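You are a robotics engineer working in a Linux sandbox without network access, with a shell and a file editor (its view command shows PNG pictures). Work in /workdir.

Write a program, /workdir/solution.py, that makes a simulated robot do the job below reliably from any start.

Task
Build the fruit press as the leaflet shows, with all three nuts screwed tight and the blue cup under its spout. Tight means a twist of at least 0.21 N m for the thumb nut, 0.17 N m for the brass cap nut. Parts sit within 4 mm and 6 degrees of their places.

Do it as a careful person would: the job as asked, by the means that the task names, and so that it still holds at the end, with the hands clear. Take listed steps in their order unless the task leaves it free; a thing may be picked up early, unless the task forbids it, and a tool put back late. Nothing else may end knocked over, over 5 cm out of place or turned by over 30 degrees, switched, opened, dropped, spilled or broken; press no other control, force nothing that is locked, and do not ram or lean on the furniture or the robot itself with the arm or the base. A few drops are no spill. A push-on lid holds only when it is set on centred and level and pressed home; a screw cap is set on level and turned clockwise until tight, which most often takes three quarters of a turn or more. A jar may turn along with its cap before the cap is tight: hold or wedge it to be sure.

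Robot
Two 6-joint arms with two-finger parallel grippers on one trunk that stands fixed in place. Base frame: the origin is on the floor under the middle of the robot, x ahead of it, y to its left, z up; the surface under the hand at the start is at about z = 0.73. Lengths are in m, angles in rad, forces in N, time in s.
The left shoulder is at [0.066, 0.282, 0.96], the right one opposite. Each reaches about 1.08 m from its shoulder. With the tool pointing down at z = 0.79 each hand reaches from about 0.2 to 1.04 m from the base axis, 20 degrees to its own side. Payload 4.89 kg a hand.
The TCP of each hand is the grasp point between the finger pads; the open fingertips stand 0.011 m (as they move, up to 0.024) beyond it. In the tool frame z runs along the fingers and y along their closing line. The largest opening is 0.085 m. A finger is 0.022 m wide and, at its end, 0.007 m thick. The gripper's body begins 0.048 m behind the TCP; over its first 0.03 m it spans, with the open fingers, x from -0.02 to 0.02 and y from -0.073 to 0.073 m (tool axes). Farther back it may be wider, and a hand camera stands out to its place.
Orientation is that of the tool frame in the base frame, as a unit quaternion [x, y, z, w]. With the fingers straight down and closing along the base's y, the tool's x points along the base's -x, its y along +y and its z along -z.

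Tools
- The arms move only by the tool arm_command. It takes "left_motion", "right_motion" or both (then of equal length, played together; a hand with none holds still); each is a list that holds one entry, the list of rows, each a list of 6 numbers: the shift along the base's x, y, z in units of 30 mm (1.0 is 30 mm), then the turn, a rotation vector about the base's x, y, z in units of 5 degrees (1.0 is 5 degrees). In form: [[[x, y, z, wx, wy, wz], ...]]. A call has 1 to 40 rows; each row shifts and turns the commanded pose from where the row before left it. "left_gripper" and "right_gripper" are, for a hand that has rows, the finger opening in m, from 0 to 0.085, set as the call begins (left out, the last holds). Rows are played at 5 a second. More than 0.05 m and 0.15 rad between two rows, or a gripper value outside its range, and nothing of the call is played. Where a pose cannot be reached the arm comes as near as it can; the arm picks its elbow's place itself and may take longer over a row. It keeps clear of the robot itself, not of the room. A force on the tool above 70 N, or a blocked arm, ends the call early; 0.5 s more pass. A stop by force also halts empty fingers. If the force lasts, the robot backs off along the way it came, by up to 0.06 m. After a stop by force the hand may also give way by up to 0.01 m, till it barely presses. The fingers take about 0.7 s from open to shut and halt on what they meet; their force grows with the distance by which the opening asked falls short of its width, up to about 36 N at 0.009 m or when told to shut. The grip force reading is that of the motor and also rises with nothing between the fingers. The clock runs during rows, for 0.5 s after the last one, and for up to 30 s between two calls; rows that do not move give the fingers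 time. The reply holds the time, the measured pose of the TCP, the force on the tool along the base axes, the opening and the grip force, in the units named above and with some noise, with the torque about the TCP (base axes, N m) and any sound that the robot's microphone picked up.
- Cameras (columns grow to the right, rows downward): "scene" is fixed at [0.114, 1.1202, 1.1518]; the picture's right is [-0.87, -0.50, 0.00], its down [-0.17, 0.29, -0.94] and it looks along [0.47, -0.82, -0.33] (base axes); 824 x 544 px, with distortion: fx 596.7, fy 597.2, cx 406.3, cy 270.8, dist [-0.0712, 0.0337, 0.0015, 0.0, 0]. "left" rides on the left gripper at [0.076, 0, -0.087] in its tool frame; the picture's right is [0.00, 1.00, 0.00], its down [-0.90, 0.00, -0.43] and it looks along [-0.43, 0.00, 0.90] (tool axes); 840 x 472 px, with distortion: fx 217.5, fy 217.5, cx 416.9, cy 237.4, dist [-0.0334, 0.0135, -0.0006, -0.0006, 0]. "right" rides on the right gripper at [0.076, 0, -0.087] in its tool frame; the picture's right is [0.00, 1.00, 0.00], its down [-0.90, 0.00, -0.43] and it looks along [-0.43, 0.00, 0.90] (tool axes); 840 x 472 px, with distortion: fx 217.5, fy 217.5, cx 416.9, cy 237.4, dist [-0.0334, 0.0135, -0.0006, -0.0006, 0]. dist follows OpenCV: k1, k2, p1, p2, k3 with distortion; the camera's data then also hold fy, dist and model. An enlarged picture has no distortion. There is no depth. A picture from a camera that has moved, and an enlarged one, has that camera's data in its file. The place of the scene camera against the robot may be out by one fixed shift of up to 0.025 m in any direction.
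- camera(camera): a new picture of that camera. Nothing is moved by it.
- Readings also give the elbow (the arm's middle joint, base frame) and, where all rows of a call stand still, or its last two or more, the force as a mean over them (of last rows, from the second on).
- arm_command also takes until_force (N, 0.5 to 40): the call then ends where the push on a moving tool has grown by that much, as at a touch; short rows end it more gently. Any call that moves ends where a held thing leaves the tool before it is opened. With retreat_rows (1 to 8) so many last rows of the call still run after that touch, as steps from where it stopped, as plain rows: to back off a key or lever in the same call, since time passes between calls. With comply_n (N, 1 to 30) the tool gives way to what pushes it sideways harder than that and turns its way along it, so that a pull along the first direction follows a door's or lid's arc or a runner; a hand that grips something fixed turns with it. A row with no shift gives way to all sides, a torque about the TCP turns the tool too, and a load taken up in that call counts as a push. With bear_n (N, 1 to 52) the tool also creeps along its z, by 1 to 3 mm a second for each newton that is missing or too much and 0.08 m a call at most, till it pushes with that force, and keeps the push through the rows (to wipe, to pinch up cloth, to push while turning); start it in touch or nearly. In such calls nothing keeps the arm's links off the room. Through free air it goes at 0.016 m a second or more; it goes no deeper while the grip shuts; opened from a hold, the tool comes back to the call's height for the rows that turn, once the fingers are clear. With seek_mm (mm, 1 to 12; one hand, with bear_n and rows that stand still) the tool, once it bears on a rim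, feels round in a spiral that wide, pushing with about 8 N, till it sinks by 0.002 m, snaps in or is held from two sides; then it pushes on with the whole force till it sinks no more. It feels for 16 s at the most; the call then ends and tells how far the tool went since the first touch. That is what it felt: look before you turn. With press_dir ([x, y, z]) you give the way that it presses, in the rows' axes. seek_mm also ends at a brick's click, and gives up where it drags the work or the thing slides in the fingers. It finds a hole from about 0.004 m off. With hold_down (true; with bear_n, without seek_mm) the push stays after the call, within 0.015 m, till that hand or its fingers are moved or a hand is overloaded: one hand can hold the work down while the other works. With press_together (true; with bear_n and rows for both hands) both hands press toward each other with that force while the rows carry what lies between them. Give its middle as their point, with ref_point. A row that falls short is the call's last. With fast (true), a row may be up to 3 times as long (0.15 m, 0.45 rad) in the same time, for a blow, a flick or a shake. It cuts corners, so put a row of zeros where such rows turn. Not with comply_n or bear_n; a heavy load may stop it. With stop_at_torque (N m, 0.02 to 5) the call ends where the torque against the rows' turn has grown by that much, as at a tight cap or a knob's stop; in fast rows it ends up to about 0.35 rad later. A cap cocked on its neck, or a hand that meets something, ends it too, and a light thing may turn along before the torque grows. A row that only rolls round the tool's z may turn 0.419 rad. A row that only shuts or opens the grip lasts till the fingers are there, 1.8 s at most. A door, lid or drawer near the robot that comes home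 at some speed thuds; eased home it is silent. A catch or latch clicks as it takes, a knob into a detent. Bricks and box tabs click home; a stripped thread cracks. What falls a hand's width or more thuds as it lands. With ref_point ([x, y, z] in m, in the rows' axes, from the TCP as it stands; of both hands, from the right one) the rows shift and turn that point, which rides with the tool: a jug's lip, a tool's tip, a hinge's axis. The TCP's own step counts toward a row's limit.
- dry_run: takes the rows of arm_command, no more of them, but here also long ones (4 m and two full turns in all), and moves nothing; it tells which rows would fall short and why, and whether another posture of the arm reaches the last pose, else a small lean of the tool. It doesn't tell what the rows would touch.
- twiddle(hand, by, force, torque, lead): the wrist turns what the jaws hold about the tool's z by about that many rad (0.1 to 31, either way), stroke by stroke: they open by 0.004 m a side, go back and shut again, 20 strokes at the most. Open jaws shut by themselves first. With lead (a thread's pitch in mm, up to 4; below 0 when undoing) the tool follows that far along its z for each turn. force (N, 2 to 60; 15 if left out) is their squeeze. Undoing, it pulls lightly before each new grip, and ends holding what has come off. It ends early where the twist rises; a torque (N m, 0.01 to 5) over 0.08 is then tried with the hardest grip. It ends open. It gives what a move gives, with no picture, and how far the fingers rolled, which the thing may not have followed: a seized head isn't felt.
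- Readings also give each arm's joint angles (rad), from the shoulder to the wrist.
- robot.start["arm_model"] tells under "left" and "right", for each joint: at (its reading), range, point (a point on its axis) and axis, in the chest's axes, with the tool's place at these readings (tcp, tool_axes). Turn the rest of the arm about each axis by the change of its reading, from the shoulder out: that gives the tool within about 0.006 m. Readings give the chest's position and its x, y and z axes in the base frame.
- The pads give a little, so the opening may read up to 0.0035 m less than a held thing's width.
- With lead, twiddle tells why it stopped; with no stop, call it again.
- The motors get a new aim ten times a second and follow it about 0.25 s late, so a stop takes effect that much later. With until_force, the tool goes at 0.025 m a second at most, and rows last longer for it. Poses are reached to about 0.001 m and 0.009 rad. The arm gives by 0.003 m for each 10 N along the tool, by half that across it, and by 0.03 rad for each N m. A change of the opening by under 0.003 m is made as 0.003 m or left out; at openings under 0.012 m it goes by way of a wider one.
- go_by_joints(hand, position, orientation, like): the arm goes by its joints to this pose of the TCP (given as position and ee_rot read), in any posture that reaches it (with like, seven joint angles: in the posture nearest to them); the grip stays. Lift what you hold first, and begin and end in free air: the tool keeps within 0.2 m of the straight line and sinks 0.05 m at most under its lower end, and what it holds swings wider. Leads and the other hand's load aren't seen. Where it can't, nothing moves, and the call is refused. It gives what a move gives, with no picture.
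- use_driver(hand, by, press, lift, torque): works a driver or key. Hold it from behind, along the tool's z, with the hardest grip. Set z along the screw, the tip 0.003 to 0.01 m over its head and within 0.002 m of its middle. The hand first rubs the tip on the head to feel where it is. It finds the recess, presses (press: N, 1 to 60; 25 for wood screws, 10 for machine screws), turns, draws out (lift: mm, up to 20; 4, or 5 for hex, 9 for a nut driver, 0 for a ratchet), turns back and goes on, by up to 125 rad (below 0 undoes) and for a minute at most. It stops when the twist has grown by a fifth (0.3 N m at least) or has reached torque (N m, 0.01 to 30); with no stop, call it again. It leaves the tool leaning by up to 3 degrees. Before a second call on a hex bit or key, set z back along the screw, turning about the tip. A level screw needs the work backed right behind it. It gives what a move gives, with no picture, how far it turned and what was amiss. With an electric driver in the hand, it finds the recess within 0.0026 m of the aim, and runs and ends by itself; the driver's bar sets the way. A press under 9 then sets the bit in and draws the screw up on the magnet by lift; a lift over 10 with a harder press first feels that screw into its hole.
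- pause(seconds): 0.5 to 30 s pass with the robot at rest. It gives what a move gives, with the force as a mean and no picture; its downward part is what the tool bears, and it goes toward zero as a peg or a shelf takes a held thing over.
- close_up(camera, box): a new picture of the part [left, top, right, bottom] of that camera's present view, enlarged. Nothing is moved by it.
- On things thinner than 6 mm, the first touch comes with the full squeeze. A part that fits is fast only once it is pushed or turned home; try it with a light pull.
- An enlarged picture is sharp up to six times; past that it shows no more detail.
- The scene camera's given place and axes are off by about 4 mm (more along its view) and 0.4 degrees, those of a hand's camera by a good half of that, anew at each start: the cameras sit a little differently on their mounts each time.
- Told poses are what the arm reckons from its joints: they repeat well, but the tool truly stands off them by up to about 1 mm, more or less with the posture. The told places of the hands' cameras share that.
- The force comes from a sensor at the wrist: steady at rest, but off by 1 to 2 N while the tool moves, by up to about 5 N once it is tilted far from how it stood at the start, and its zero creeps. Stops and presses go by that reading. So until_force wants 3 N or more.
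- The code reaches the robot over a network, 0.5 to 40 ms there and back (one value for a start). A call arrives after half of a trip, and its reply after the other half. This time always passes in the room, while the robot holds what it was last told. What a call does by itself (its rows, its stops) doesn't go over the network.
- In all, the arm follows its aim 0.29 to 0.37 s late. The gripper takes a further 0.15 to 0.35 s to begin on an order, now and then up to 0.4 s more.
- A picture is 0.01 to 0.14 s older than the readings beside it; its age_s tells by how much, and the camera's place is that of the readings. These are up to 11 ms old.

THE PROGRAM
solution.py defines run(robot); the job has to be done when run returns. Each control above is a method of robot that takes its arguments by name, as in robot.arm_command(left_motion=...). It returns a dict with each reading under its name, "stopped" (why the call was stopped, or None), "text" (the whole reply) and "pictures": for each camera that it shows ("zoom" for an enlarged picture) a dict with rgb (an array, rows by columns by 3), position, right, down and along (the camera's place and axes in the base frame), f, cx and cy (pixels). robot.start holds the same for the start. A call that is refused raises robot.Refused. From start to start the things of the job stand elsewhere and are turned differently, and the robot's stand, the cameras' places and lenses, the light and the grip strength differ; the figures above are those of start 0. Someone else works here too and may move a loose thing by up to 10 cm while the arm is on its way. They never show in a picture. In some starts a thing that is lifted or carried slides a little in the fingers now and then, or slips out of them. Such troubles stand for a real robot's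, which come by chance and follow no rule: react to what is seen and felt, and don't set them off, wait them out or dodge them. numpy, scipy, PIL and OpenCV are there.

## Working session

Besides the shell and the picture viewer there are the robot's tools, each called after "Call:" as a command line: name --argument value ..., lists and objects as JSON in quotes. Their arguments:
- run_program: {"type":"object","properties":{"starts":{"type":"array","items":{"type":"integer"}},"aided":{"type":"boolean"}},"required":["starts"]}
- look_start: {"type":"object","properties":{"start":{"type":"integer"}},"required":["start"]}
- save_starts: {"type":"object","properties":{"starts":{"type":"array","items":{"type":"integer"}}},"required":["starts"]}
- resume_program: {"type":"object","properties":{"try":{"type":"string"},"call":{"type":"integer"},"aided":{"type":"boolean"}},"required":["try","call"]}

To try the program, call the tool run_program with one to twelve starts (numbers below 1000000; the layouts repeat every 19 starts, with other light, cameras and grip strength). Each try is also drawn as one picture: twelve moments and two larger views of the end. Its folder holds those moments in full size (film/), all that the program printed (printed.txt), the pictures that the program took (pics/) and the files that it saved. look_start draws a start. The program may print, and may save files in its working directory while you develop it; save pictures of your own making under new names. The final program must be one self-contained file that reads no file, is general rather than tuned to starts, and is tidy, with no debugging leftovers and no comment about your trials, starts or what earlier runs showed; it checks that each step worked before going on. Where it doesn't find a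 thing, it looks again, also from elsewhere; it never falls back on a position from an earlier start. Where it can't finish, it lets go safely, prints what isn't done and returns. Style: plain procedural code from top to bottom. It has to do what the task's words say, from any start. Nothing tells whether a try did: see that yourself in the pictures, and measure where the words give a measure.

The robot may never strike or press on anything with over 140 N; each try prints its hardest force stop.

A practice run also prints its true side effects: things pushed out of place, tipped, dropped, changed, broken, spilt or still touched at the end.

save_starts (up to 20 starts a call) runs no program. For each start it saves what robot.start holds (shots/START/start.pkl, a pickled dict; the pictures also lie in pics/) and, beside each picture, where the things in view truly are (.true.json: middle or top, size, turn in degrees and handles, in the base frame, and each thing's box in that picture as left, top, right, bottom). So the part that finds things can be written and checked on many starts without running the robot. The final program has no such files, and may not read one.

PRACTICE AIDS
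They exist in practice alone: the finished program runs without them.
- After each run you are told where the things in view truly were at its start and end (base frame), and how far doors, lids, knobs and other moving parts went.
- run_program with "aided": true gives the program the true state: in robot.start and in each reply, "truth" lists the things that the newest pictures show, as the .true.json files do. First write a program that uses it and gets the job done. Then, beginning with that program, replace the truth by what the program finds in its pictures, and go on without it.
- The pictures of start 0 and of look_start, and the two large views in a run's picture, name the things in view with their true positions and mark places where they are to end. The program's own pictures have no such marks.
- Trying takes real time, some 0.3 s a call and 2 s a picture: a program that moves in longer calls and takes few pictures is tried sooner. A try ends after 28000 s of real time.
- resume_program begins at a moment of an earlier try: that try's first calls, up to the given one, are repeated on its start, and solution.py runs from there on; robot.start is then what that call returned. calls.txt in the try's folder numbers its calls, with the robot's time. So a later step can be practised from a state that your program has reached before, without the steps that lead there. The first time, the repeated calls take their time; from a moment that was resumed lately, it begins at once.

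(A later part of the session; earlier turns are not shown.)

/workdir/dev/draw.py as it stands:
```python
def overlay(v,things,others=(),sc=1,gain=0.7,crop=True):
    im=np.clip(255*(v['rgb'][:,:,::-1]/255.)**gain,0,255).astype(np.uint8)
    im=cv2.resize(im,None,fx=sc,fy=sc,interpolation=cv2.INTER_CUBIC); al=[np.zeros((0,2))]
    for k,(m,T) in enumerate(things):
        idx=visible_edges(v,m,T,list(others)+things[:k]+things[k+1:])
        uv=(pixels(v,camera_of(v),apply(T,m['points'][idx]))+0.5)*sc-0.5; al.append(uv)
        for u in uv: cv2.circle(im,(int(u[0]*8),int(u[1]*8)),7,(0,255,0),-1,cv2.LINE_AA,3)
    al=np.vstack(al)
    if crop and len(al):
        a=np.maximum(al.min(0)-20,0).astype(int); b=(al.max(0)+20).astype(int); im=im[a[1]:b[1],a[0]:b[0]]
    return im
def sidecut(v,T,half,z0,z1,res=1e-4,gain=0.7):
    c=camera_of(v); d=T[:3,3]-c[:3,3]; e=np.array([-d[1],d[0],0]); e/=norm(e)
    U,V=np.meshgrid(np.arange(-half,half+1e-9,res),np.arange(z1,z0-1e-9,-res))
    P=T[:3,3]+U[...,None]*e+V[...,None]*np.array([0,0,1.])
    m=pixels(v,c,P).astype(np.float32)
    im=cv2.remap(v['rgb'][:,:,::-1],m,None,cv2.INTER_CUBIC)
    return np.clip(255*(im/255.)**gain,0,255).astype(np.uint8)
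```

```bash
cd /workdir && cat src/57_recover* src/60_run*
```

```text
# ---------------------------------------------------------------- making room and mending mishaps

def outside(spots, points):
    """How far each spot lies outside the outline of these points, seen from above."""
    outline = ConvexHull(points[:, :2]).equations
    return (spots @ outline[:, :2].T + outline[:, 2]).max(1)


def bare_level(view, spot, radius):
    """The height of the spot over the table if it is all table or all tray within radius, else None."""
    rgb, x, y, _ = top_view(view, spot, STATE["table"], radius, 0.002)
    wood = coloured(rgb, "wood")[np.hypot(x - spot[0], y - spot[1]) < radius].mean()
    return 0.0 if wood > 0.98 else TRAY_TOP if wood < 0.02 else None


def room_at(name, points, height=0.04):
    """How far these points are from the things other than the part that stand higher than this."""
    low = np.uint8(height_map(0, name) < STATE["table"] + height)
    return cv2.distanceTransform(low, cv2.DIST_L2, 5)[cells(points)] * MAP_CELL


def free_spot(name, spacing, way_to):
    """What way_to gives for a frame at an open spot near the part, and the height of that spot over the table."""
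    radius = max(0.03, np.ptp(model_of(name)["corners"], axis=0).max() / 2)
    spots = np.array(list(product(np.arange(0.3, 1.0, spacing), np.arange(-0.6, 0.95, spacing))))
    spots = spots[outside(spots, np.vstack([corners_of(other, T) for other, T in HOME.items()])) < 0.015]
    for other, T in WORLD.items():
        spots = spots[outside(spots, corners_of(other, T)) > radius + 0.008]
    costs = 0.2 * norm(spots - WORLD[name][:2, 3], axis=1) - np.minimum(room_at(name, spots), 0.15)
    middle = view = None
    for share, spot in product((1, 0.7), spots[np.argsort(costs)]):
        if middle is not None and norm(spot - middle) < 0.09 and bare_level(view, spot, share * radius) is None:
            continue
        way = way_to(frame(np.r_[spot, STATE["table"]]))
        if way:
            if middle is None or norm(spot - middle) > 0.09:
                middle, view = spot, look_over(hand_near(spot), spot, 0.19)
            level = bare_level(view, spot, share * radius)
            note("  spot", spot, level)
            if level is not None:
                return way, level
    raise Setback(f"there is no free spot for the {kind_of(name)}")


def set_down(hand, T):
    """Sets the held part on the table or a tray, in the pose T."""
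    carry(hand, shifted(T, dz=0.045))
    lower(hand, T, 0.02)
    let_go(hand)


def move_aside(name, spacing, way_to):
    """Takes the part, draws it out from under the press if it lies there, and sets it down at a free spot."""
    (hand, source, grip, goal), level = free_spot(name, spacing, way_to)
    note("== move", name, hand, "call", _N[0], np.degrees([tilt_of(source), tilt_of(goal), np.pi - tilt_of(source @ grip), np.pi - tilt_of(goal @ grip)]), goal[:3, 3])
    pick(hand, name, source, grip)
    rise(hand, 0.028, 0.008)
    points = apply(AIM[hand] @ HELD[hand][1], model_of(name)["points"])
    away = (AIM[hand] - WORLD["stand"])[:3, 3] * (1, 1, 0) / apart(AIM[hand], WORLD["stand"])
    if points[:, 2].max() < STATE["table"] + 0.06:
        depth = outside(points[:, :2], corners_of("stand", WORLD["stand"])).min()
        glide(hand, shifted(AIM[hand], *away * max(0, 0.01 - 1.4 * depth)), 0.006)
    set_down(hand, shifted(goal, dz=level))


def way_by(holds, name, goals):
    """The first of the holds (hand, pose, grip) that brings the part to one of the goals, with that goal."""
    for hand, source, grip in holds:
        way = plan(hand, name, source, goals, 0.02, [grip])
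        if way:
            return hand, way[1], grip, goals[way[3]]
    return None


def hand_over(name, goals, entry):
    """Has one hand set the part down where the other can take it on to one of the goals."""
    for giver, taker in (HANDS, HANDS[::-1]):
        if any(ranked(taker, name, goals, grip, entry + 0.025) for grip in grips_of(name)):
            if plan(giver, name, WORLD[name], equal_poses(name, WORLD[name]), 0.02):
                break
    else:
        raise Setback(f"neither hand can bring the {kind_of(name)} to its place")

    def way_to(spot):
        above = spot[:3, 3] + (0, 0, 0.18)
        return (all(arm_points(hand, pointing_down(hand, above)) is not None for hand in HANDS)
                and plan(taker, name, spot, goals, entry)
                and way_by([(giver, WORLD[name], grip) for grip in grips_of(name)], name, equal_poses(name, spot)))

    move_aside(name, 0.015, way_to)


def holds_of(name, T):
    """Each (hand, pose, grip) by which a fallen part at T can be taken, the firmest first."""
    ends = [T, T @ at(z=88) @ DOWN] if kind_of(name) == "stave" else [T]
    return [(hand, pose, grip) for inset in (8, 5.5, 3.5, 2) for grip in cross_grips(name, inset) for pose in ends
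            for hand in HANDS if ranked(hand, name, equal_poses(name, pose), grip, hover_height(name))]


def push_out(name):
    """Pushes a part that is hemmed in to a more open place, with the shut fingers."""
    points = apply(WORLD[name], model_of(name)["points"])
    foot = np.r_[points.mean(0)[:2], points[:, 2].min()]
    hand = hand_near(foot[:2])
    rgb, x, y, _ = top_view(look_over(hand, foot[:2], 0.16, 0.28), foot, foot[2], 0.16, MAP_CELL)
    other = (cv2.medianBlur(coloured(rgb, "wood").astype(np.float32), 5) > 0.5) != (foot[2] < STATE["table"] + 0.003)
    rims = np.c_[x[other], y[other]]
    heights, with_part = height_map(0.002, name).copy(), height_map(0.002)
    np.maximum.at(heights, cells(rims[outside(rims, points) > 0.006]), foot[2] + 0.008)
    shifts = [turn[:3, 0] * length for turn in turns(24) for length in (0.02, 0.035, 0.05, 0.07, 0.1, 0.14)]
    leans = [twist((0, 0, 0, a, b, 0)) for a, b in sorted(product((0, 0.3, -0.3, 0.55, -0.55), repeat=2), key=norm)]
    ends = np.vstack([points + shift for shift in shifts])
    room = np.minimum(room_at(name, ends), 0.08) + 2 * np.minimum(room_at(name, ends, 0.01), 0.04)
    gains = room.reshape(len(shifts), -1).mean(1) - 0.15 * norm(shifts, axis=1)
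    for shift in (shifts[k] for k in np.argsort(gains)[::-1]):
        if max((heights[cells(points + s * shift)] > foot[2] + 0.004).mean() for s in np.linspace(0.2, 1, 13)) > 0.02:
            continue
        back = shift / norm(shift) * -0.002
        behind = next(foot + k * back for k in range(99) if outside((foot + k * back)[None, :2], points) > 0.016)
        for lean, turn in product(leans, turns(4)):
            T = frame(behind, np.arctan2(shift[1], shift[0])) @ lean @ turn @ frame((0, 0, fingertip(0))) @ DOWN
            T = shifted(T, dz=foot[2] + 0.002 - apply(T, hand_points(0))[:, 2].min())
            if (headroom(hand, T, 0, with_part) > 0
                    and all(headroom(hand, shifted(T, *s * shift), 0, heights) > 0 for s in (0, 0.4, 0.7, 1.1))):
                note("== push", name, hand, "call", _N[0], shift * 1000, np.degrees(np.pi - tilt_of(T)))
                travel(hand, shifted(T, dz=0.03), 0)
                if not feel_down(hand, 0.03):
                    glide(hand, shifted(T, *(shift - 3 * back)), 0.004, until_force=6)
                rise(hand, 0.03, 0.01)
                return
    raise Setback(f"there is no room to take up the fallen {kind_of(name)}")


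def set_upright(name):
    """Stands a fallen part up, with the hand slanted one way to take it and the other way to set it down.

    A squat part may be let go a little short of upright. Where one move won't do, the part is first laid on its side
    in a place from which it will."""
    holds, short = holds_of(name, WORLD[name]), 0 if kind_of(name) == "stave" else 18

    def poses(spot, tilt):
        return [spot @ turn @ rest for rest in resting(name, tilt) for turn in turns(12)]

    def way_to(spot):
        if all(arm_points(hand, pointing_down(hand, spot[:3, 3] + (0, 0, 0.1))) is None for hand, _, _ in holds):
            return None
        side, upright = FALLS[kind_of(name)][0], poses(spot, short)
        ways = (way_by(holds, name, [goal]) for goal in poses(spot, side + short * (tilt_of(WORLD[name]) > 2.4)))
        return way_by(holds, name, upright) or next(
            (way for way in ways if way and way_by(holds_of(name, way[3]), name, upright)), None)

    if holds:
        move_aside(name, 0.05, way_to)
    else:
        push_out(name)
    lose(name)
    tidy_up()


def clear_cup_place():
    """Drags the stand back by its ring if a tray reaches into the place where the cup has to stand."""
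    for _ in range(3):
        place = WORLD["stand"] @ at(y=-CUP_OUT)
        view = look_over("left", place[:2, 3], 0.07, 0.27)
        rgb, x, y, _ = top_view(view, place[:2, 3], STATE["table"] + TRAY_TOP, 0.05, 0.001)
        tray = cv2.medianBlur(coloured(rgb, "grey").astype(np.float32), 5) > 0.6
        across, back, _ = apply(inv(place), np.c_[x[tray], y[tray], x[tray]]).T
        inside = (np.hypot(across, back) < 0.0275) & (back < 0)
        keep("room", [view], [(model_of("cup"), place)])
        depth = (back[inside] + np.sqrt(0.0275 ** 2 - across[inside] ** 2)).max(initial=0)
        if depth < 0.001:
            return
        note("  tray reaches in by", depth * 1000)
        way = plan("left", "stand", WORLD["stand"], [WORLD["stand"]], 0.1)
        if not way:
            break
        pick("left", "stand", *way[1:3])
        glide("left", shifted(AIM["left"], *place[:2, 1] * (depth + 0.009)), 0.003)
        let_go("left")
        measure("left", "stand", WORLD["stand"], viewpoints("left", "stand", AIM["left"])[::-1])
        WORLD["stand"] = frame(np.r_[WORLD["stand"][:2, 3], STATE["table"]], yaw_of(WORLD["stand"]))
    raise Setback("the cup's place could not be cleared")


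def put_back(hand):
    """Sets the held part down where it last stood."""
    name = HELD[hand][0]
    homes = equal_poses(name, HOME[name])
    options = ranked(hand, name, homes, inv(HELD[hand][1]), 0.05)
    if not options:
        raise Setback(f"the {kind_of(name)} cannot be put back")
    set_down(hand, homes[options[0][1]])


def put_down_here(hand):
    if feel_down(hand, 0.19, 6) or feel_down(hand, 0.19, 6):
        let_go(hand)


def tidy_up():
    """Empties the hands and finds what has gone missing."""
    for hand in list(HELD):
        put_back(hand)
    for name, spot in list(LOST.items()):
        recover(name, spot)
        note("  found again", name, WORLD[name][:3, 3] * 1000, np.degrees(tilt_of(WORLD[name])))
        del LOST[name]


# ---------------------------------------------------------------- the leaflet's steps

def leaflet_steps():
    """(kind, what it sits on, its place there, its equal turns, the height in mm over which it is guided)"""
    slots = (90, 54, 126, 18, 162, 198, 342, 234, 306, 270)
    return [("cup", "stand", at(y=-CUP_OUT, degrees=90), 2, 0),
            ("pan", "stand", at(z=PLATE_TOP), 1, 10.5),
            ("floor", "pan", at(z=PAN_FLOOR), 1, 9),
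            *[("stave", "floor", at(degrees=a - 90) @ at(y=SLOT_RADIUS, z=SLOT_FLOOR), 2, 17) for a in slots],
            ("hoop", "stand", at(z=PLATE_TOP + PAN_FLOOR + HOOP_SEAT), 10, 17),
            ("plunger", "stand", at(z=PLATE_TOP + PAN_FLOOR + FLOOR_TOP), 24, 76),
            ("crossbar", "stand", at(z=POST_TOP), 2, 32),
            *[("thumb nut", "crossbar", at(x=x, z=20.3), 24, 12) for x in (-POST_X, POST_X)],
            ("handwheel", "crossbar", at(z=72.5), 4, 28),
            ("cap nut", "crossbar", at(z=88), 24, 11)]


def choose(names, goals, entry):
    """The easiest way to bring one of these parts to a goal: (hand, part, pose, grip, the goal's index) or None."""
    ways = []
    for hand in HANDS:
        for name in names:
            way = plan(hand, name, WORLD[name], goals, entry)
            if way:
                ways.append((way[0] - SIDE[hand] * STATE["leftward"], hand, name, *way[1:]))
                break
    return min(ways, key=lambda way: way[0])[1:] if ways else None


def prepare(kind, goals, entry):
    """Chooses the part to take next, as choose does, after standing it up or handing it over if it needs that."""
    for _ in range(6):
        names = sorted((name for name in WORLD if kind_of(name) == kind and name not in BUILT), key=lambda name: (
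            not raised(WORLD[name]), fallen(name), norm(WORLD[name][:3, 3] - BASE["left"])))
        choice = not fallen(names[0]) and choose([name for name in names if not fallen(name)], goals, entry)
        if choice:
            return choice
        tilted = [name for name in names if kind in ACROSS and tilt_of(WORLD[name]) > 0.15]
        if tilted:
            set_upright(tilted[0])
        else:
            hand_over(names[0], goals, entry)
    raise Setback(f"the {kind} is still out of reach")


def install(kind, support, place, count, entry):
    """Brings one part of this kind to its place. A hoop that binds on the staves is never lifted: they would follow."""
    places = [place @ turn for turn in turns(count)]
    goals = [WORLD[support] @ place for place in places]
    if kind == "hoop" and misfit(kind, WORLD[kind], goals[0]) < NEARLY:
        hand, name, k = hand_near(goals[0][:2, 3]), kind, 0
        look_over(hand, goals[0][:2, 3], 0.07, 0.27)
    else:
        hand, name, source, grip, k = prepare(kind, goals, entry / 1000)
        note("==", name, hand, "call", _N[0], "rolls", posture(hand, source @ grip)[1], posture(hand, goals[k] @ grip)[1])
        pick(hand, name, source, grip)
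        rise(hand, 0.03, 0.008)
        set_on(hand, support, places[k], entry / 1000)
        if kind not in THREADS:
            let_go(hand)
    (screw if kind in THREADS else settle)(hand, name, WORLD[support] @ places[k])
    WORLD[name] = WORLD[name] @ inv(turns(count)[k])
    BUILT[name] = support


def check_cup():
    """Looks whether the cup still stands under the spout, and else brings it back in from the front."""
    goals = [WORLD["stand"] @ at(y=-CUP_OUT, degrees=a) for a in (90, 270)]
    view = look_over("left", goals[0][:2, 3], 0.03, 0.2)
    T, quality = refit([view], model_of("cup"), goals[0], ROUGH, scenery("cup"))
    note("  cup", _mm(goals[0], T), quality)
    keep("cup", [view], [(model_of("cup"), T)], scenery("cup"))
    if quality > FOUND and apart(T, goals[0]) < 0.003:
        return
    BUILT.pop("cup", None)
    lose("cup")
    tidy_up()
    hand, _, T, grip, k = prepare("cup", goals, 0)
    pick(hand, "cup", T, grip)
    rise(hand, 0.007, 0.005)
    goal = shifted(goals[k] @ inv(HELD[hand][1]), dz=0.01)
    if apart(T, goals[k]) > 0.04:
        travel(hand, shifted(goal, *WORLD["stand"][:2, 1] * -0.045))
    glide(hand, goal, 0.005, until_force=5)
    lower(hand, goals[k], 0)
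    let_go(hand)
    settle(hand, "cup", goals[k])


def persist(action, *arguments):
    """Tries an action until it works, in the later tries with other wrist rolls and the other hand first."""
    for roll, leftward in ((0, 2), (0, 2), (1.3, 2), (0, -20), (-1.3, 20), (0, 2), (1.3, -20), (0, 2)):
        STATE.update(roll=roll, leftward=leftward)
        try:
            tidy_up()
            action(*arguments)
            return True
        except Exception as setback:
            print(f"Setback: {setback}.")
            note("SETBACK", setback if isinstance(setback, Setback) else "BUG " + _tb.format_exc(), "call", _N[0])
    return False


def withdraw(hand):
    """Lets go of what is still held, where something bears it, and takes the hand away."""
    for action in (put_back, put_down_here, park):
        try:
            if hand in HELD or action is park:
                action(hand)
        except Exception as setback:
            print(f"Setback: {setback}.")


def run(robot):
    begin(robot)
    jobs = [("finding the parts", survey), ("clearing the cup's place", clear_cup_place),
            *[(f"fitting the {step[0]}", install, *step) for step in leaflet_steps()], ("checking the cup", check_cup)]
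    while jobs and persist(*jobs[0][1:]):
        jobs.pop(0)
    for hand in HANDS:
        withdraw(hand)
    print("Not done: " + ", ".join(job[0] for job in jobs) if jobs else "The press is built.")
```

```bash
cd /workdir && cat dev/hooks.py dev/x_steps.py dev/x_slip.py dev/eng.py dev/lg.sh
```

```text
# ================= dev hooks
import pickle as _pk, time as _time, os as _os, json as _json, traceback as _tb
_LOG = open('log.txt', 'w', buffering=1)
_N = [0]
_T0 = _time.time()
def note(*a):
    if a and isinstance(a[0], str) and a[0] == '  identified':
        a = a[:-1]
    t = ' '.join(str(np.round(x, 2) if isinstance(x, (float, np.floating, np.ndarray)) else x) for x in a)
    _LOG.write(' ' + t.strip() if t.startswith('      resid') else '\n' + t); _LOG.flush()
def _mm(A, B):
    return '[%.1f %.1f %.1f | %.1f %.1f %.1f]' % tuple(np.r_[(B - A)[:3, 3] * 1000, np.degrees(turn_between(A, B))])
_call = call
def call(control, **a):
    r = _call(control, **a); _N[0] += 1
    if control not in ('close_up', 'camera'):
        h = a.get('hand') or ('left' if 'left_motion' in a else 'right')
        o = {k: (round(v, 4) if isinstance(v, float) else v) for k, v in a.items() if 'motion' not in k}
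        note('    #%d %.0fs %s %s n=%d' % (_N[0], r['time'], control[:3], h[0], len(a.get(h + '_motion', [[]])[0])), o or '', r[h + '_position'], 'F', r[h + '_wrist_force'], 'w', str(r[h + '_width']), str(r[h + '_gripper_force']), (r['stopped'] or '').replace('the force on the tool changed by as much as was asked', 'TOUCH').split('; the commanded')[0][:260],
             *[l for l in r['text'].split('\n') if 'sound' in l or 'hear' in l or (control == 'twiddle' and not l.startswith(('left_', 'right_', 'chest', 'time', 'left j', 'right j')))])
    return r
exec(open('/workdir/dev/draw.py').read())
def keep(tag, views, things, others=()):
    _os.makedirs('ov', exist_ok=True)
    for k, v in enumerate(views):
        cv2.imwrite('ov/%04d_%s_%d.jpg' % (_N[0], tag.replace(' ', ''), k), overlay(v, list(things), others, crop=False), [1, 85])
def strip(v):
    return dict(v, blurred={}, fields={})

_identify = identify
def identify(views, name, places, guesses=()):
    t0 = _time.time(); res = _identify(views, name, places, guesses)
    _pk.dump(dict(name=name, places=places, guesses=list(guesses), views=[strip(x) for x in views], WORLD=dict(WORLD), LOST=dict(LOST), BUILT=dict(BUILT), HOME=dict(HOME), MOUNT=dict(MOUNT), BALANCE=dict(BALANCE), table=STATE['table'], truth=READINGS.get('truth'), res=res), open('id%04d.pkl' % _N[0], 'wb'))
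    return res

_RECORDS = ('READINGS', 'AIM', 'BASE', 'LENS', 'BALANCE', 'CAMERA', 'MOUNT', 'WORLD', 'HELD', 'HOME', 'LOST', 'BUILT')
def _save(k):
    d = {n: globals()[n] for n in _RECORDS if n != 'READINGS'}; d['LENS'] = {h: strip(v) for h, v in LENS.items()}
    d['STATE'] = {a: b for a, b in STATE.items() if a != 'robot'}; d['N'] = _N[0]
    _pk.dump(d, open('state%s.pkl' % (k if isinstance(k, str) else '%02d' % k), 'wb'))
    if not isinstance(k, str): note('STEP', k, 'after call', _N[0], 'real', round(_time.time() - _T0))
_note = note
def note(*a):
    _note(*a)
    if a and isinstance(a[0], str) and a[0] == 'SETBACK': _save('S%d' % _N[0])
def run(robot):
    cfg = _json.load(open('/workdir/dev/cfg.json')); first = 0
    try:
        if 'arm_model' in robot.start and robot.start['time'] < 0.1:
            begin(robot); assert persist(survey)
            for n, T in WORLD.items():
                if 'holder' not in n and n[:5] != 'stave': note(n, np.round(T[:3, 3], 4).tolist(), np.degrees(yaw_of(T)))
            note('table', STATE['table'] * 1000, *[_mm(np.eye(4), MOUNT[h]) for h in HANDS])
            _save('C'); assert persist(clear_cup_place)
        else:
            first = cfg['first']; d = _pk.load(open('/workdir/runs/%s/state%s.pkl' % (cfg['from'], cfg.get('state', '%02d' % first)), 'rb'))
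            for n in _RECORDS[1:-1]: globals()[n].update(d.get(n, {}))
            BUILT.update(d['BUILT'] if isinstance(d['BUILT'], dict) else {n: {'pan': 'stand', 'cup': 'stand', 'floor': 'pan', 'crossbar': 'stand'}.get(n, 'floor' if kind_of(n) in ('stave', 'hoop', 'plunger') else 'crossbar') for n in d['BUILT']}); STATE.update(dict(wary=0.0, leftward=2), **d['STATE'], robot=robot); READINGS.update(robot.start); _N[0] = d['N']
            for h in HANDS:
                LENS[h].setdefault('fields', {})
                if norm((AIM[h] - tool(h))[:3, 3]) > 0.0015: AIM[h] = tool(h)
        exec(cfg.get('pre', ''), globals()); k = first - 1
        for k, step in list(enumerate(leaflet_steps()))[first:cfg['last'] + 1]:
            _save(k)
            if not persist(install, *step):
                note('GIVEUP', k, step[0]); print('GIVEUP', k)
                for hand in HANDS: withdraw(hand)
                return
        _save(k + 1)
        if cfg['last'] >= 19:
            note('DONE', persist(check_cup))
            for hand in HANDS: withdraw(hand)
        if cfg.get('post'): exec(open('/workdir/dev/' + cfg['post']).read(), globals())
    except Exception:
        note('FAIL', _tb.format_exc())

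_ARM = {}
_set_on, _play = set_on, play
def set_on(hand, *a):
    cfg = _json.load(open('/workdir/dev/cfg.json')); name = HELD[hand][0]
    if 'rng' not in _ARM: _ARM['rng'] = np.random.default_rng(int(abs(WORLD['stand'][0, 3]) * 1e7) + _N[0])
    _ARM['on'] = _ARM['rng'].random() < cfg.get('slip', {}).get(kind_of(name), cfg.get('slip', {}).get('', 0)) and name not in _ARM
    return _set_on(hand, *a)
def play(hand, rows, width=None, **o):
    if _ARM.get('on') and hand in HELD and len(rows) > 8:
        _ARM['on'] = False; name = HELD[hand][0]; _ARM[name] = 1
        k = int(_ARM['rng'].uniform(0, 0.6) * len(rows))
        if k: _play(hand, rows[:k])
        held = HELD.pop(hand); note('INJECT', name, 'row', k, '/', len(rows), tool(hand)[:3, 3] * 1000)
        _play(hand, rows[k:k + 4], min(opening(hand) + 0.006, OPEN)); HELD[hand] = held
        _play(hand, [STILL] * 2, squeezed(name))
        return _play(hand, rows[k + 4:])
    return _play(hand, rows, width, **o)
import sys; sys.path.insert(0,'/workdir/dev')
from tools import *
for f in sorted(glob.glob('/workdir/src/[0-8]*.py')): exec(compile(open(f).read(),f,'exec'))
STATE.update(table=0.73,roll=0.0,leftward=2,wary=0.0)
BALANCE.update(left=np.ones(3,"f"),right=np.ones(3,"f"))
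MOUNT.update({'left':np.eye(4),'right':np.eye(4)})
def note(*a): print(*a)
def mkview(p,hand=None):
    v=dict(p); T=np.eye(4); T[:3,:3]=Rotation.from_matrix(np.c_[p['right'],p['down'],p['along']]).as_matrix(); T[:3,3]=p['position']
    v['told']=T; v['blurred']={}; v['fields']={}; v['fingers']=[]
    if hand: v['hand']=hand
    return v
exec(open('/workdir/dev/draw.py').read())
def restore(run,k):
    d=pickle.load(open(glob.glob('/workdir/runs/%03d_*'%run)[0]+'/state%02d.pkl'%k,'rb'))
    for n in ('AIM','BASE','LENS','BALANCE','CAMERA','MOUNT','WORLD','HELD','HOME','LOST'): globals()[n].clear(); globals()[n].update(d.get(n,{}))
    BUILT.clear(); BUILT.update(d['BUILT'] if isinstance(d['BUILT'],dict) else {n:'' for n in d['BUILT']}); STATE.update(d['STATE']); return d
def pview(run,n,hand='left',width=85):
    v=mkview(load(glob.glob('/workdir/runs/%03d_*'%run)[0]+'/pics/%03d_zoom.png'%n),hand)
    v['fingers']=[(hand_shape(width),v['told']@inv(CAMERA[hand]))]; return v
def _mm(A, B):
    return '[%.1f %.1f %.1f | %.1f %.1f %.1f]' % tuple(np.r_[(B - A)[:3, 3] * 1000, np.degrees(turn_between(A, B))])
def rdir(run): return glob.glob('/workdir/runs/%s*'%run)[0]
def restore(run,k):
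    d=pickle.load(open(rdir(run)+'/state%s.pkl'%(k if isinstance(k,str) else '%02d'%k),'rb'))
    for n in ('AIM','BASE','LENS','BALANCE','CAMERA','MOUNT','WORLD','HELD','HOME','LOST'): globals()[n].clear(); globals()[n].update(d.get(n,{}))
    BUILT.clear(); BUILT.update(d['BUILT'] if isinstance(d['BUILT'],dict) else {n:'' for n in d['BUILT']}); STATE.update(d['STATE']); return d
def pview(run,n,hand='left',width=85):
    v=mkview(load(rdir(run)+'/pics/%03d_zoom.png'%n),hand)
    v['fingers']=[(hand_shape(width),v['told']@inv(CAMERA[hand]))]; return v
def mm(A,B): return _mm(A,B)
def keep(*a): pass
_N=[0]
import traceback as _tb
def cview(run,n,hand='left',width=85):
    calls=[int(l.split()[0]) for l in open(rdir(run)+'/calls.txt') if 'close_up' in l]
    files=sorted(glob.glob(rdir(run)+'/pics/*_zoom.png'),key=lambda f:int(f.split('/')[-1].split('_')[0]))
    calls=calls[-len(files):] if run[:3] not in ('036',) and len(calls)>len(files) and 'ALL' not in globals() else calls
    return pview(run,int(files[calls.index(n)].split('/')[-1].split('_')[0]),hand,width)
#!/bin/bash
# lg.sh RUNGLOB [from-regex [lines [filter]]]
d=$(ls -d /workdir/runs/$1* | tail -1)
sed -e 's/stopped in row \([0-9]*\) ([a-z]* hand): /@\1 /' -e "s/{'\(left\|right\)_gripper': \([0-9.]*\)}/g\2/" -e "s/{'until_force': \([0-9]*\)}/u\1/" -e 's/^ *//' -e 's/, /,/g' -e 's/ arm / /' $d/log.txt | grep -E "${4:-.}" | grep -E -m1 -A${3:-40} "${2:-.}" | cut -c1-${W:-170}
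```

```bash
cd /workdir && for s in 80 82 86 88; do echo "=== $s"; grep -E "INJECT|SETBACK|GIVEUP|identified|found again|== move|== push|FAIL|DONE" runs/053_start$s/log.txt | cut -c1-150 | head -34; done
```

```text
=== 80
INJECT stave 7 row 10 / 25 [496.9  76.6 969.8]
SETBACK the stave is not in the fingers any more call 178
  identified stave 7 0.40 t90 0.40 t90 0.36 t89
  identified stave 7 0.25 t79 0.25 t89 0.25 t90
  found again stave 7 [555.7  108.34 738.83] 90.23
INJECT stave 5 row 6 / 28 [443.5 -63.5 881.7]
SETBACK the stave is not in the fingers any more call 310
  identified stave 5 0.70 t1 0.38 t8 0.00 t0
  found again stave 5 [451.44 -33.34 734.44] 0.66
SETBACK there is no room to take up the fallen stave call 369
SETBACK there is no room to take up the fallen stave call 371
SETBACK there is no room to take up the fallen stave call 373
SETBACK there is no room to take up the fallen stave call 375
SETBACK there is no room to take up the fallen stave call 377
SETBACK there is no room to take up the fallen stave call 379
SETBACK there is no room to take up the fallen stave call 381
SETBACK there is no room to take up the fallen stave call 383
GIVEUP 12 stave
=== 82
INJECT stave 8 row 1 / 31 [468.6 -86.7 872.6]
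SETBACK the stave is not in the fingers any more call 138
  identified stave 8 0.65 t0 0.22 t7
  found again stave 8 [467.79 -87.36 734.45] 0.2
INJECT stave 4 row 3 / 21 [558.8   3.8 907.9]
SETBACK the stave is not in the fingers any more call 185
  identified stave 4 0.32 t90 0.30 t91 0.26 t95
  identified stave 4 0.34 t91 0.34 t86 0.30 t85
  identified stave 4 0.37 t90 0.37 t90 0.31 t90
  found again stave 4 [ 555.69 -320.68  734.08] 89.86
INJECT stave 7 row 1 / 22 [ 466.1 -142.8  871.3]
SETBACK the stave is not in the fingers any more call 242
  identified stave 7 0.76 t90 0.76 t90
  found again stave 7 [534.76 -49.75 738.71] 90.18
INJECT stave 6 row 13 / 24 [ 577.5   45.3 1045.3]
SETBACK the stave is not in the fingers any more call 288
  identified stave 6 0.80 t90 0.80 t90
  found again stave 6 [695.75  42.39 734.31] 90.23
INJECT stave 2 row 10 / 25 [587.4  22.9 969.4]
SETBACK the stave is not in the fingers any more call 313
  identified stave 2 0.82 t87 0.82 t93
  found again stave 2 [685.63 -38.26 746.39] 87.02
INJECT stave 1 row 0 / 21 [ 532.7 -202.6  854.2]
SETBACK the stave is not in the fingers any more call 339
  identified stave 1 0.63 t0 0.20 t8 0.11 t53
  found again stave 1 [ 531.75 -203.71  734.14] 0.24
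SETBACK there is no room to take up the fallen stave call 420
SETBACK there is no room to take up the fallen stave call 422
SETBACK there is no room to take up the fallen stave call 424
SETBACK there is no room to take up the fallen stave call 426
SETBACK there is no room to take up the fallen stave call 428
SETBACK there is no room to take up the fallen stave call 430
SETBACK there is no room to take up the fallen stave call 432
SETBACK there is no room to take up the fallen stave call 434
=== 86
INJECT stave 9 row 4 / 20 [433.  -24.2 876.5]
SETBACK the stave is not in the fingers any more call 118
  identified stave 9 0.76 t90 0.61 t90
  found again stave 9 [436.51 -32.88 746.83] 90.1
INJECT stave 5 row 12 / 22 [ 466.    57.6 1011.8]
SETBACK the stave is not in the fingers any more call 286
  identified stave 5 0.37 t90 0.37 t90 0.37 t90
  identified stave 5 0.51 t90 0.51 t90 0.44 t90
  found again stave 5 [478.04  66.98 742.13] 90.09
== move stave 5 left call 339 [90.09  0.   35.1  55.  ] [0.4  0.5  0.73]
  identified stave 5 0.80 t0 0.00 t107 0.00 t115
  found again stave 5 [399.79 499.37 734.98] 0.06
SETBACK there is no room to take up the fallen stave call 393
SETBACK there is no room to take up the fallen stave call 395
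SETBACK there is no room to take up the fallen stave call 397
SETBACK there is no room to take up the fallen stave call 399
SETBACK there is no room to take up the fallen stave call 401
SETBACK there is no room to take up the fallen stave call 403
SETBACK there is no room to take up the fallen stave call 405
SETBACK there is no room to take up the fallen stave call 407
GIVEUP 12 stave
=== 88
INJECT pan row 6 / 24 [608.8 554.4 880.5]
SETBACK the pan is not in the fingers any more call 76
  identified pan 0.62 t41 0.14 t18 0.00 t15
  found again pan [561.59 522.9  785.05] 41.3
INJECT stave 9 row 6 / 18 [423.8 111.  980. ]
SETBACK the stave is not in the fingers any more call 143
  identified stave 9 0.81 t90 0.81 t90
  found again stave 9 [506.41  84.02 742.16] 90.1
SETBACK there is no room to take up the fallen stave call 352
SETBACK there is no room to take up the fallen stave call 354
SETBACK there is no room to take up the fallen stave call 356
SETBACK there is no room to take up the fallen stave call 358
SETBACK there is no room to take up the fallen stave call 360
SETBACK there is no room to take up the fallen stave call 362
SETBACK there is no room to take up the fallen stave call 364
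SETBACK there is no room to take up the fallen stave call 366
GIVEUP 12 stave
```

```bash
cd /workdir && for s in 89 90 91 92; do echo "=== $s"; grep -E "INJECT|SETBACK|GIVEUP|identified|found again|== move|== push|FAIL|DONE" runs/053_start$s/log.txt | cut -c1-150 | head -30; done; for s in 80 82 86 88 89 91 92; do ls runs/053_start$s/ov | grep -E "wide|close" | grep "_0.jpg" | tr '\n' ' '; echo; done; cat dev/mont.py dev/draw.py
```

```text
=== 89
INJECT stave 9 row 0 / 18 [419.3   1.2 855.9]
SETBACK the stave is not in the fingers any more call 121
  identified stave 9 0.66 t0
  found again stave 9 [418.98   1.25 735.6 ] 0.08
INJECT stave 3 row 4 / 17 [487.   46.4 892.9]
SETBACK the stave is not in the fingers any more call 206
  identified stave 3 0.64 t0 0.28 t0 0.24 t14
  found again stave 3 [484.32  88.79 730.31] 0.07
INJECT stave 2 row 4 / 20 [508.2  -9.  883.7]
SETBACK the stave is not in the fingers any more call 271
  identified stave 2 0.30 t91 0.29 t89 0.23 t27
  identified stave 2 0.22 t46 0.21 t34 0.20 t2
  identified stave 2 0.67 t4 0.22 t21 0.21 t5
  found again stave 2 [516.35  21.7  735.58] 3.54
SETBACK the stave is not where it should be call 317
  identified stave 2 0.65 t3 0.19 t19 0.00 t4
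  found again stave 2 [516.59  21.64 735.44] 3.49
SETBACK the stave is not where it should be call 335
  identified stave 2 0.68 t4 0.34 t90 0.34 t90
  found again stave 2 [516.51  21.69 735.65] 3.51
SETBACK the stave is not where it should be call 353
  identified stave 2 0.65 t4 0.16 t23
  found again stave 2 [516.6   21.74 735.37] 3.5
SETBACK the stave is not where it should be call 371
  identified stave 2 0.66 t4 0.20 t18 0.00 t4
  found again stave 2 [516.63  21.79 735.48] 3.53
SETBACK the stave is not where it should be call 389
  identified stave 2 0.66 t4 0.18 t19 0.00 t3
  found again stave 2 [516.52  21.58 735.46] 3.5
SETBACK the stave is not where it should be call 407
=== 90
INJECT stave 9 row 7 / 17 [397.3  96.  939.9]
SETBACK the stave is not in the fingers any more call 131
  identified stave 9 0.33 t88 0.33 t92
  identified stave 9 0.09 t38 0.06 t90 0.06 t90
  identified stave 9 0.30 t99 0.26 t81 0.24 t68
  identified stave 9 0.39 t90 0.39 t90 0.00 t54
  found again stave 9 [ 672.16 -239.04  750.8 ] 89.53
INJECT stave 1 row 18 / 31 [457.4  75.6 936.4]
SETBACK the stave is not in the fingers any more call 340
  identified stave 1 0.78 t86 0.78 t94
  found again stave 1 [512.71 -36.8  746.43] 86.18
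== move stave 1 right call 397 [93.82  0.   48.85 45.  ] [0.65 0.1  0.73]
  identified stave 1 0.71 t0 0.17 t1 0.00 t0
  found again stave 1 [649.98 101.26 729.81] 0.09
SETBACK there is no room to take up the fallen stave call 452
SETBACK there is no room to take up the fallen stave call 454
SETBACK there is no room to take up the fallen stave call 456
SETBACK there is no room to take up the fallen stave call 458
SETBACK there is no room to take up the fallen stave call 460
SETBACK there is no room to take up the fallen stave call 462
SETBACK there is no room to take up the fallen stave call 464
SETBACK there is no room to take up the fallen stave call 466
GIVEUP 12 stave
=== 91
INJECT stave 4 row 0 / 20 [452.2  43.3 855.1]
SETBACK the stave is not in the fingers any more call 157
  identified stave 4 0.65 t0 0.31 t26
  found again stave 4 [452.15  43.37 734.99] 0.12
INJECT stave 2 row 7 / 26 [461.4  47.3 926.7]
SETBACK the stave is not in the fingers any more call 242
  identified stave 2 0.81 t90 0.81 t90
  found again stave 2 [554.05 103.78 734.7 ] 90.15
SETBACK the stave is not in the fingers any more call 265
  identified stave 6 0.75 t86 0.75 t94
  found again stave 6 [427.97  61.09 739.42] 85.78
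SETBACK there is no room to take up the fallen stave call 342
SETBACK there is no room to take up the fallen stave call 344
SETBACK there is no room to take up the fallen stave call 346
SETBACK there is no room to take up the fallen stave call 348
SETBACK there is no room to take up the fallen stave call 350
SETBACK there is no room to take up the fallen stave call 352
SETBACK there is no room to take up the fallen stave call 354
SETBACK there is no room to take up the fallen stave call 356
GIVEUP 11 stave
=== 92
INJECT floor row 5 / 33 [458.5 620.7 819.5]
SETBACK the floor is not in the fingers any more call 97
  identified floor 0.50 t13
  found again floor [487.08 555.17 749.56] 13.34
INJECT stave 3 row 0 / 21 [540.7  -8.5 855.7]
SETBACK the stave is not in the fingers any more call 234
  identified stave 3 0.74 t1 0.35 t1 0.19 t0
  found again stave 3 [539.38 -10.14 735.64] 0.52
INJECT stave 0 row 17 / 32 [573.5  94.  973.1]
SETBACK the stave is not in the fingers any more call 399
  identified stave 0 0.58 t0 0.28 t90 0.26 t90
  found again stave 0 [578.17 108.19 730.96] 0.45
SETBACK neither hand can bring the stave to its place call 412
SETBACK neither hand can bring the stave to its place call 412
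SETBACK neither hand can bring the stave to its place call 412
SETBACK neither hand can bring the stave to its place call 412
SETBACK neither hand can bring the stave to its place call 412
SETBACK neither hand can bring the stave to its place call 412
SETBACK neither hand can bring the stave to its place call 412
GIVEUP 12 stave
0185_widestave7_0.jpg 0191_closestave7_0.jpg 0197_widestave7_0.jpg 0203_closestave7_0.jpg 0211_widestave7_0.jpg 0218_widestave7_0.jpg 0317_widestave5_0.jpg 0324_closestave5_0.jpg 
0146_widestave8_0.jpg 0152_closestave8_0.jpg 0192_widestave4_0.jpg 0198_closestave4_0.jpg 0204_widestave4_0.jpg 0210_closestave4_0.jpg 0217_widestave4_0.jpg 0223_closestave4_0.jpg 0229_widestave4_0.jpg 0249_widestave7_0.jpg 0255_closestave7_0.jpg 0295_widestave6_0.jpg 0301_closestave6_0.jpg 0320_widestave2_0.jpg 0327_closestave2_0.jpg 0347_widestave1_0.jpg 0353_closestave1_0.jpg 
0125_widestave9_0.jpg 0133_closestave9_0.jpg 0293_widestave5_0.jpg 0299_closestave5_0.jpg 0306_widestave5_0.jpg 0313_closestave5_0.jpg 0363_widestave5_0.jpg 0369_closestave5_0.jpg 
0083_widepan_0.jpg 0089_closepan_0.jpg 0150_widestave9_0.jpg 0156_closestave9_0.jpg 
0128_widestave9_0.jpg 0134_closestave9_0.jpg 0213_widestave3_0.jpg 0219_closestave3_0.jpg 0278_widestave2_0.jpg 0284_closestave2_0.jpg 0290_widestave2_0.jpg 0296_closestave2_0.jpg 0304_widestave2_0.jpg 0312_closestave2_0.jpg 0324_widestave2_0.jpg 0330_closestave2_0.jpg 0342_widestave2_0.jpg 0348_closestave2_0.jpg 0360_widestave2_0.jpg 0366_closestave2_0.jpg 0378_widestave2_0.jpg 0384_closestave2_0.jpg 0396_widestave2_0.jpg 0402_closestave2_0.jpg 0414_widestave2_0.jpg 0420_closestave2_0.jpg 
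0164_widestave4_0.jpg 0170_closestave4_0.jpg 0249_widestave2_0.jpg 0255_closestave2_0.jpg 0272_widestave6_0.jpg 0278_closestave6_0.jpg 
0104_widefloor_0.jpg 0110_closefloor_0.jpg 0241_widestave3_0.jpg 0249_closestave3_0.jpg 0406_widestave0_0.jpg 0412_closestave0_0.jpg 
import sys,cv2,numpy as np,glob
def mont(ims,cols,out='/workdir/m.png',scale=1):
    h=max(i.shape[0] for i in ims); w=max(i.shape[1] for i in ims)
    ims=[cv2.copyMakeBorder(i,0,h-i.shape[0],0,w-i.shape[1],0) for i in ims]
    while len(ims)%cols: ims.append(ims[0]*0)
    m=np.vstack([np.hstack(ims[j:j+cols]) for j in range(0,len(ims),cols)])
    if scale!=1: m=cv2.resize(m,None,fx=scale,fy=scale,interpolation=cv2.INTER_AREA)
    cv2.imwrite(out,m)
if __name__=='__main__':
    cols=int(sys.argv[1]); scale=float(sys.argv[2])
    mont([cv2.imread(f) for f in sys.argv[3:]],cols,scale=scale)
def overlay(v,things,others=(),sc=1,gain=0.7,crop=True):
    im=np.clip(255*(v['rgb'][:,:,::-1]/255.)**gain,0,255).astype(np.uint8)
    im=cv2.resize(im,None,fx=sc,fy=sc,interpolation=cv2.INTER_CUBIC); al=[np.zeros((0,2))]
    for k,(m,T) in enumerate(things):
        idx=visible_edges(v,m,T,list(others)+things[:k]+things[k+1:])
        uv=(pixels(v,camera_of(v),apply(T,m['points'][idx]))+0.5)*sc-0.5; al.append(uv)
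        for u in uv: cv2.circle(im,(int(u[0]*8),int(u[1]*8)),7,(0,255,0),-1,cv2.LINE_AA,3)
    al=np.vstack(al)
    if crop and len(al):
        a=np.maximum(al.min(0)-20,0).astype(int); b=(al.max(0)+20).astype(int); im=im[a[1]:b[1],a[0]:b[0]]
    return im
def sidecut(v,T,half,z0,z1,res=1e-4,gain=0.7):
    c=camera_of(v); d=T[:3,3]-c[:3,3]; e=np.array([-d[1],d[0],0]); e/=norm(e)
    U,V=np.meshgrid(np.arange(-half,half+1e-9,res),np.arange(z1,z0-1e-9,-res))
    P=T[:3,3]+U[...,None]*e+V[...,None]*np.array([0,0,1.])
    m=pixels(v,c,P).astype(np.float32)
    im=cv2.remap(v['rgb'][:,:,::-1],m,None,cv2.INTER_CUBIC)
    return np.clip(255*(im/255.)**gain,0,255).astype(np.uint8)
```

```bash
cd /workdir && python dev/mont.py 3 0.75 runs/053_start80/ov/0185_widestave7_0.jpg runs/053_start80/ov/0197_widestave7_0.jpg runs/053_start80/ov/0203_closestave7_0.jpg runs/053_start82/ov/0192_widestave4_0.jpg runs/053_start82/ov/0249_widestave7_0.jpg runs/053_start82/ov/0320_widestave2_0.jpg runs/053_start86/ov/0125_widestave9_0.jpg runs/053_start88/ov/0150_widestave9_0.jpg runs/053_start89/ov/0312_closestave2_0.jpg runs/053_start91/ov/0249_widestave2_0.jpg runs/053_start91/ov/0272_widestave6_0.jpg runs/053_start92/ov/0406_widestave0_0.jpg
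```

```text
(no output)
```

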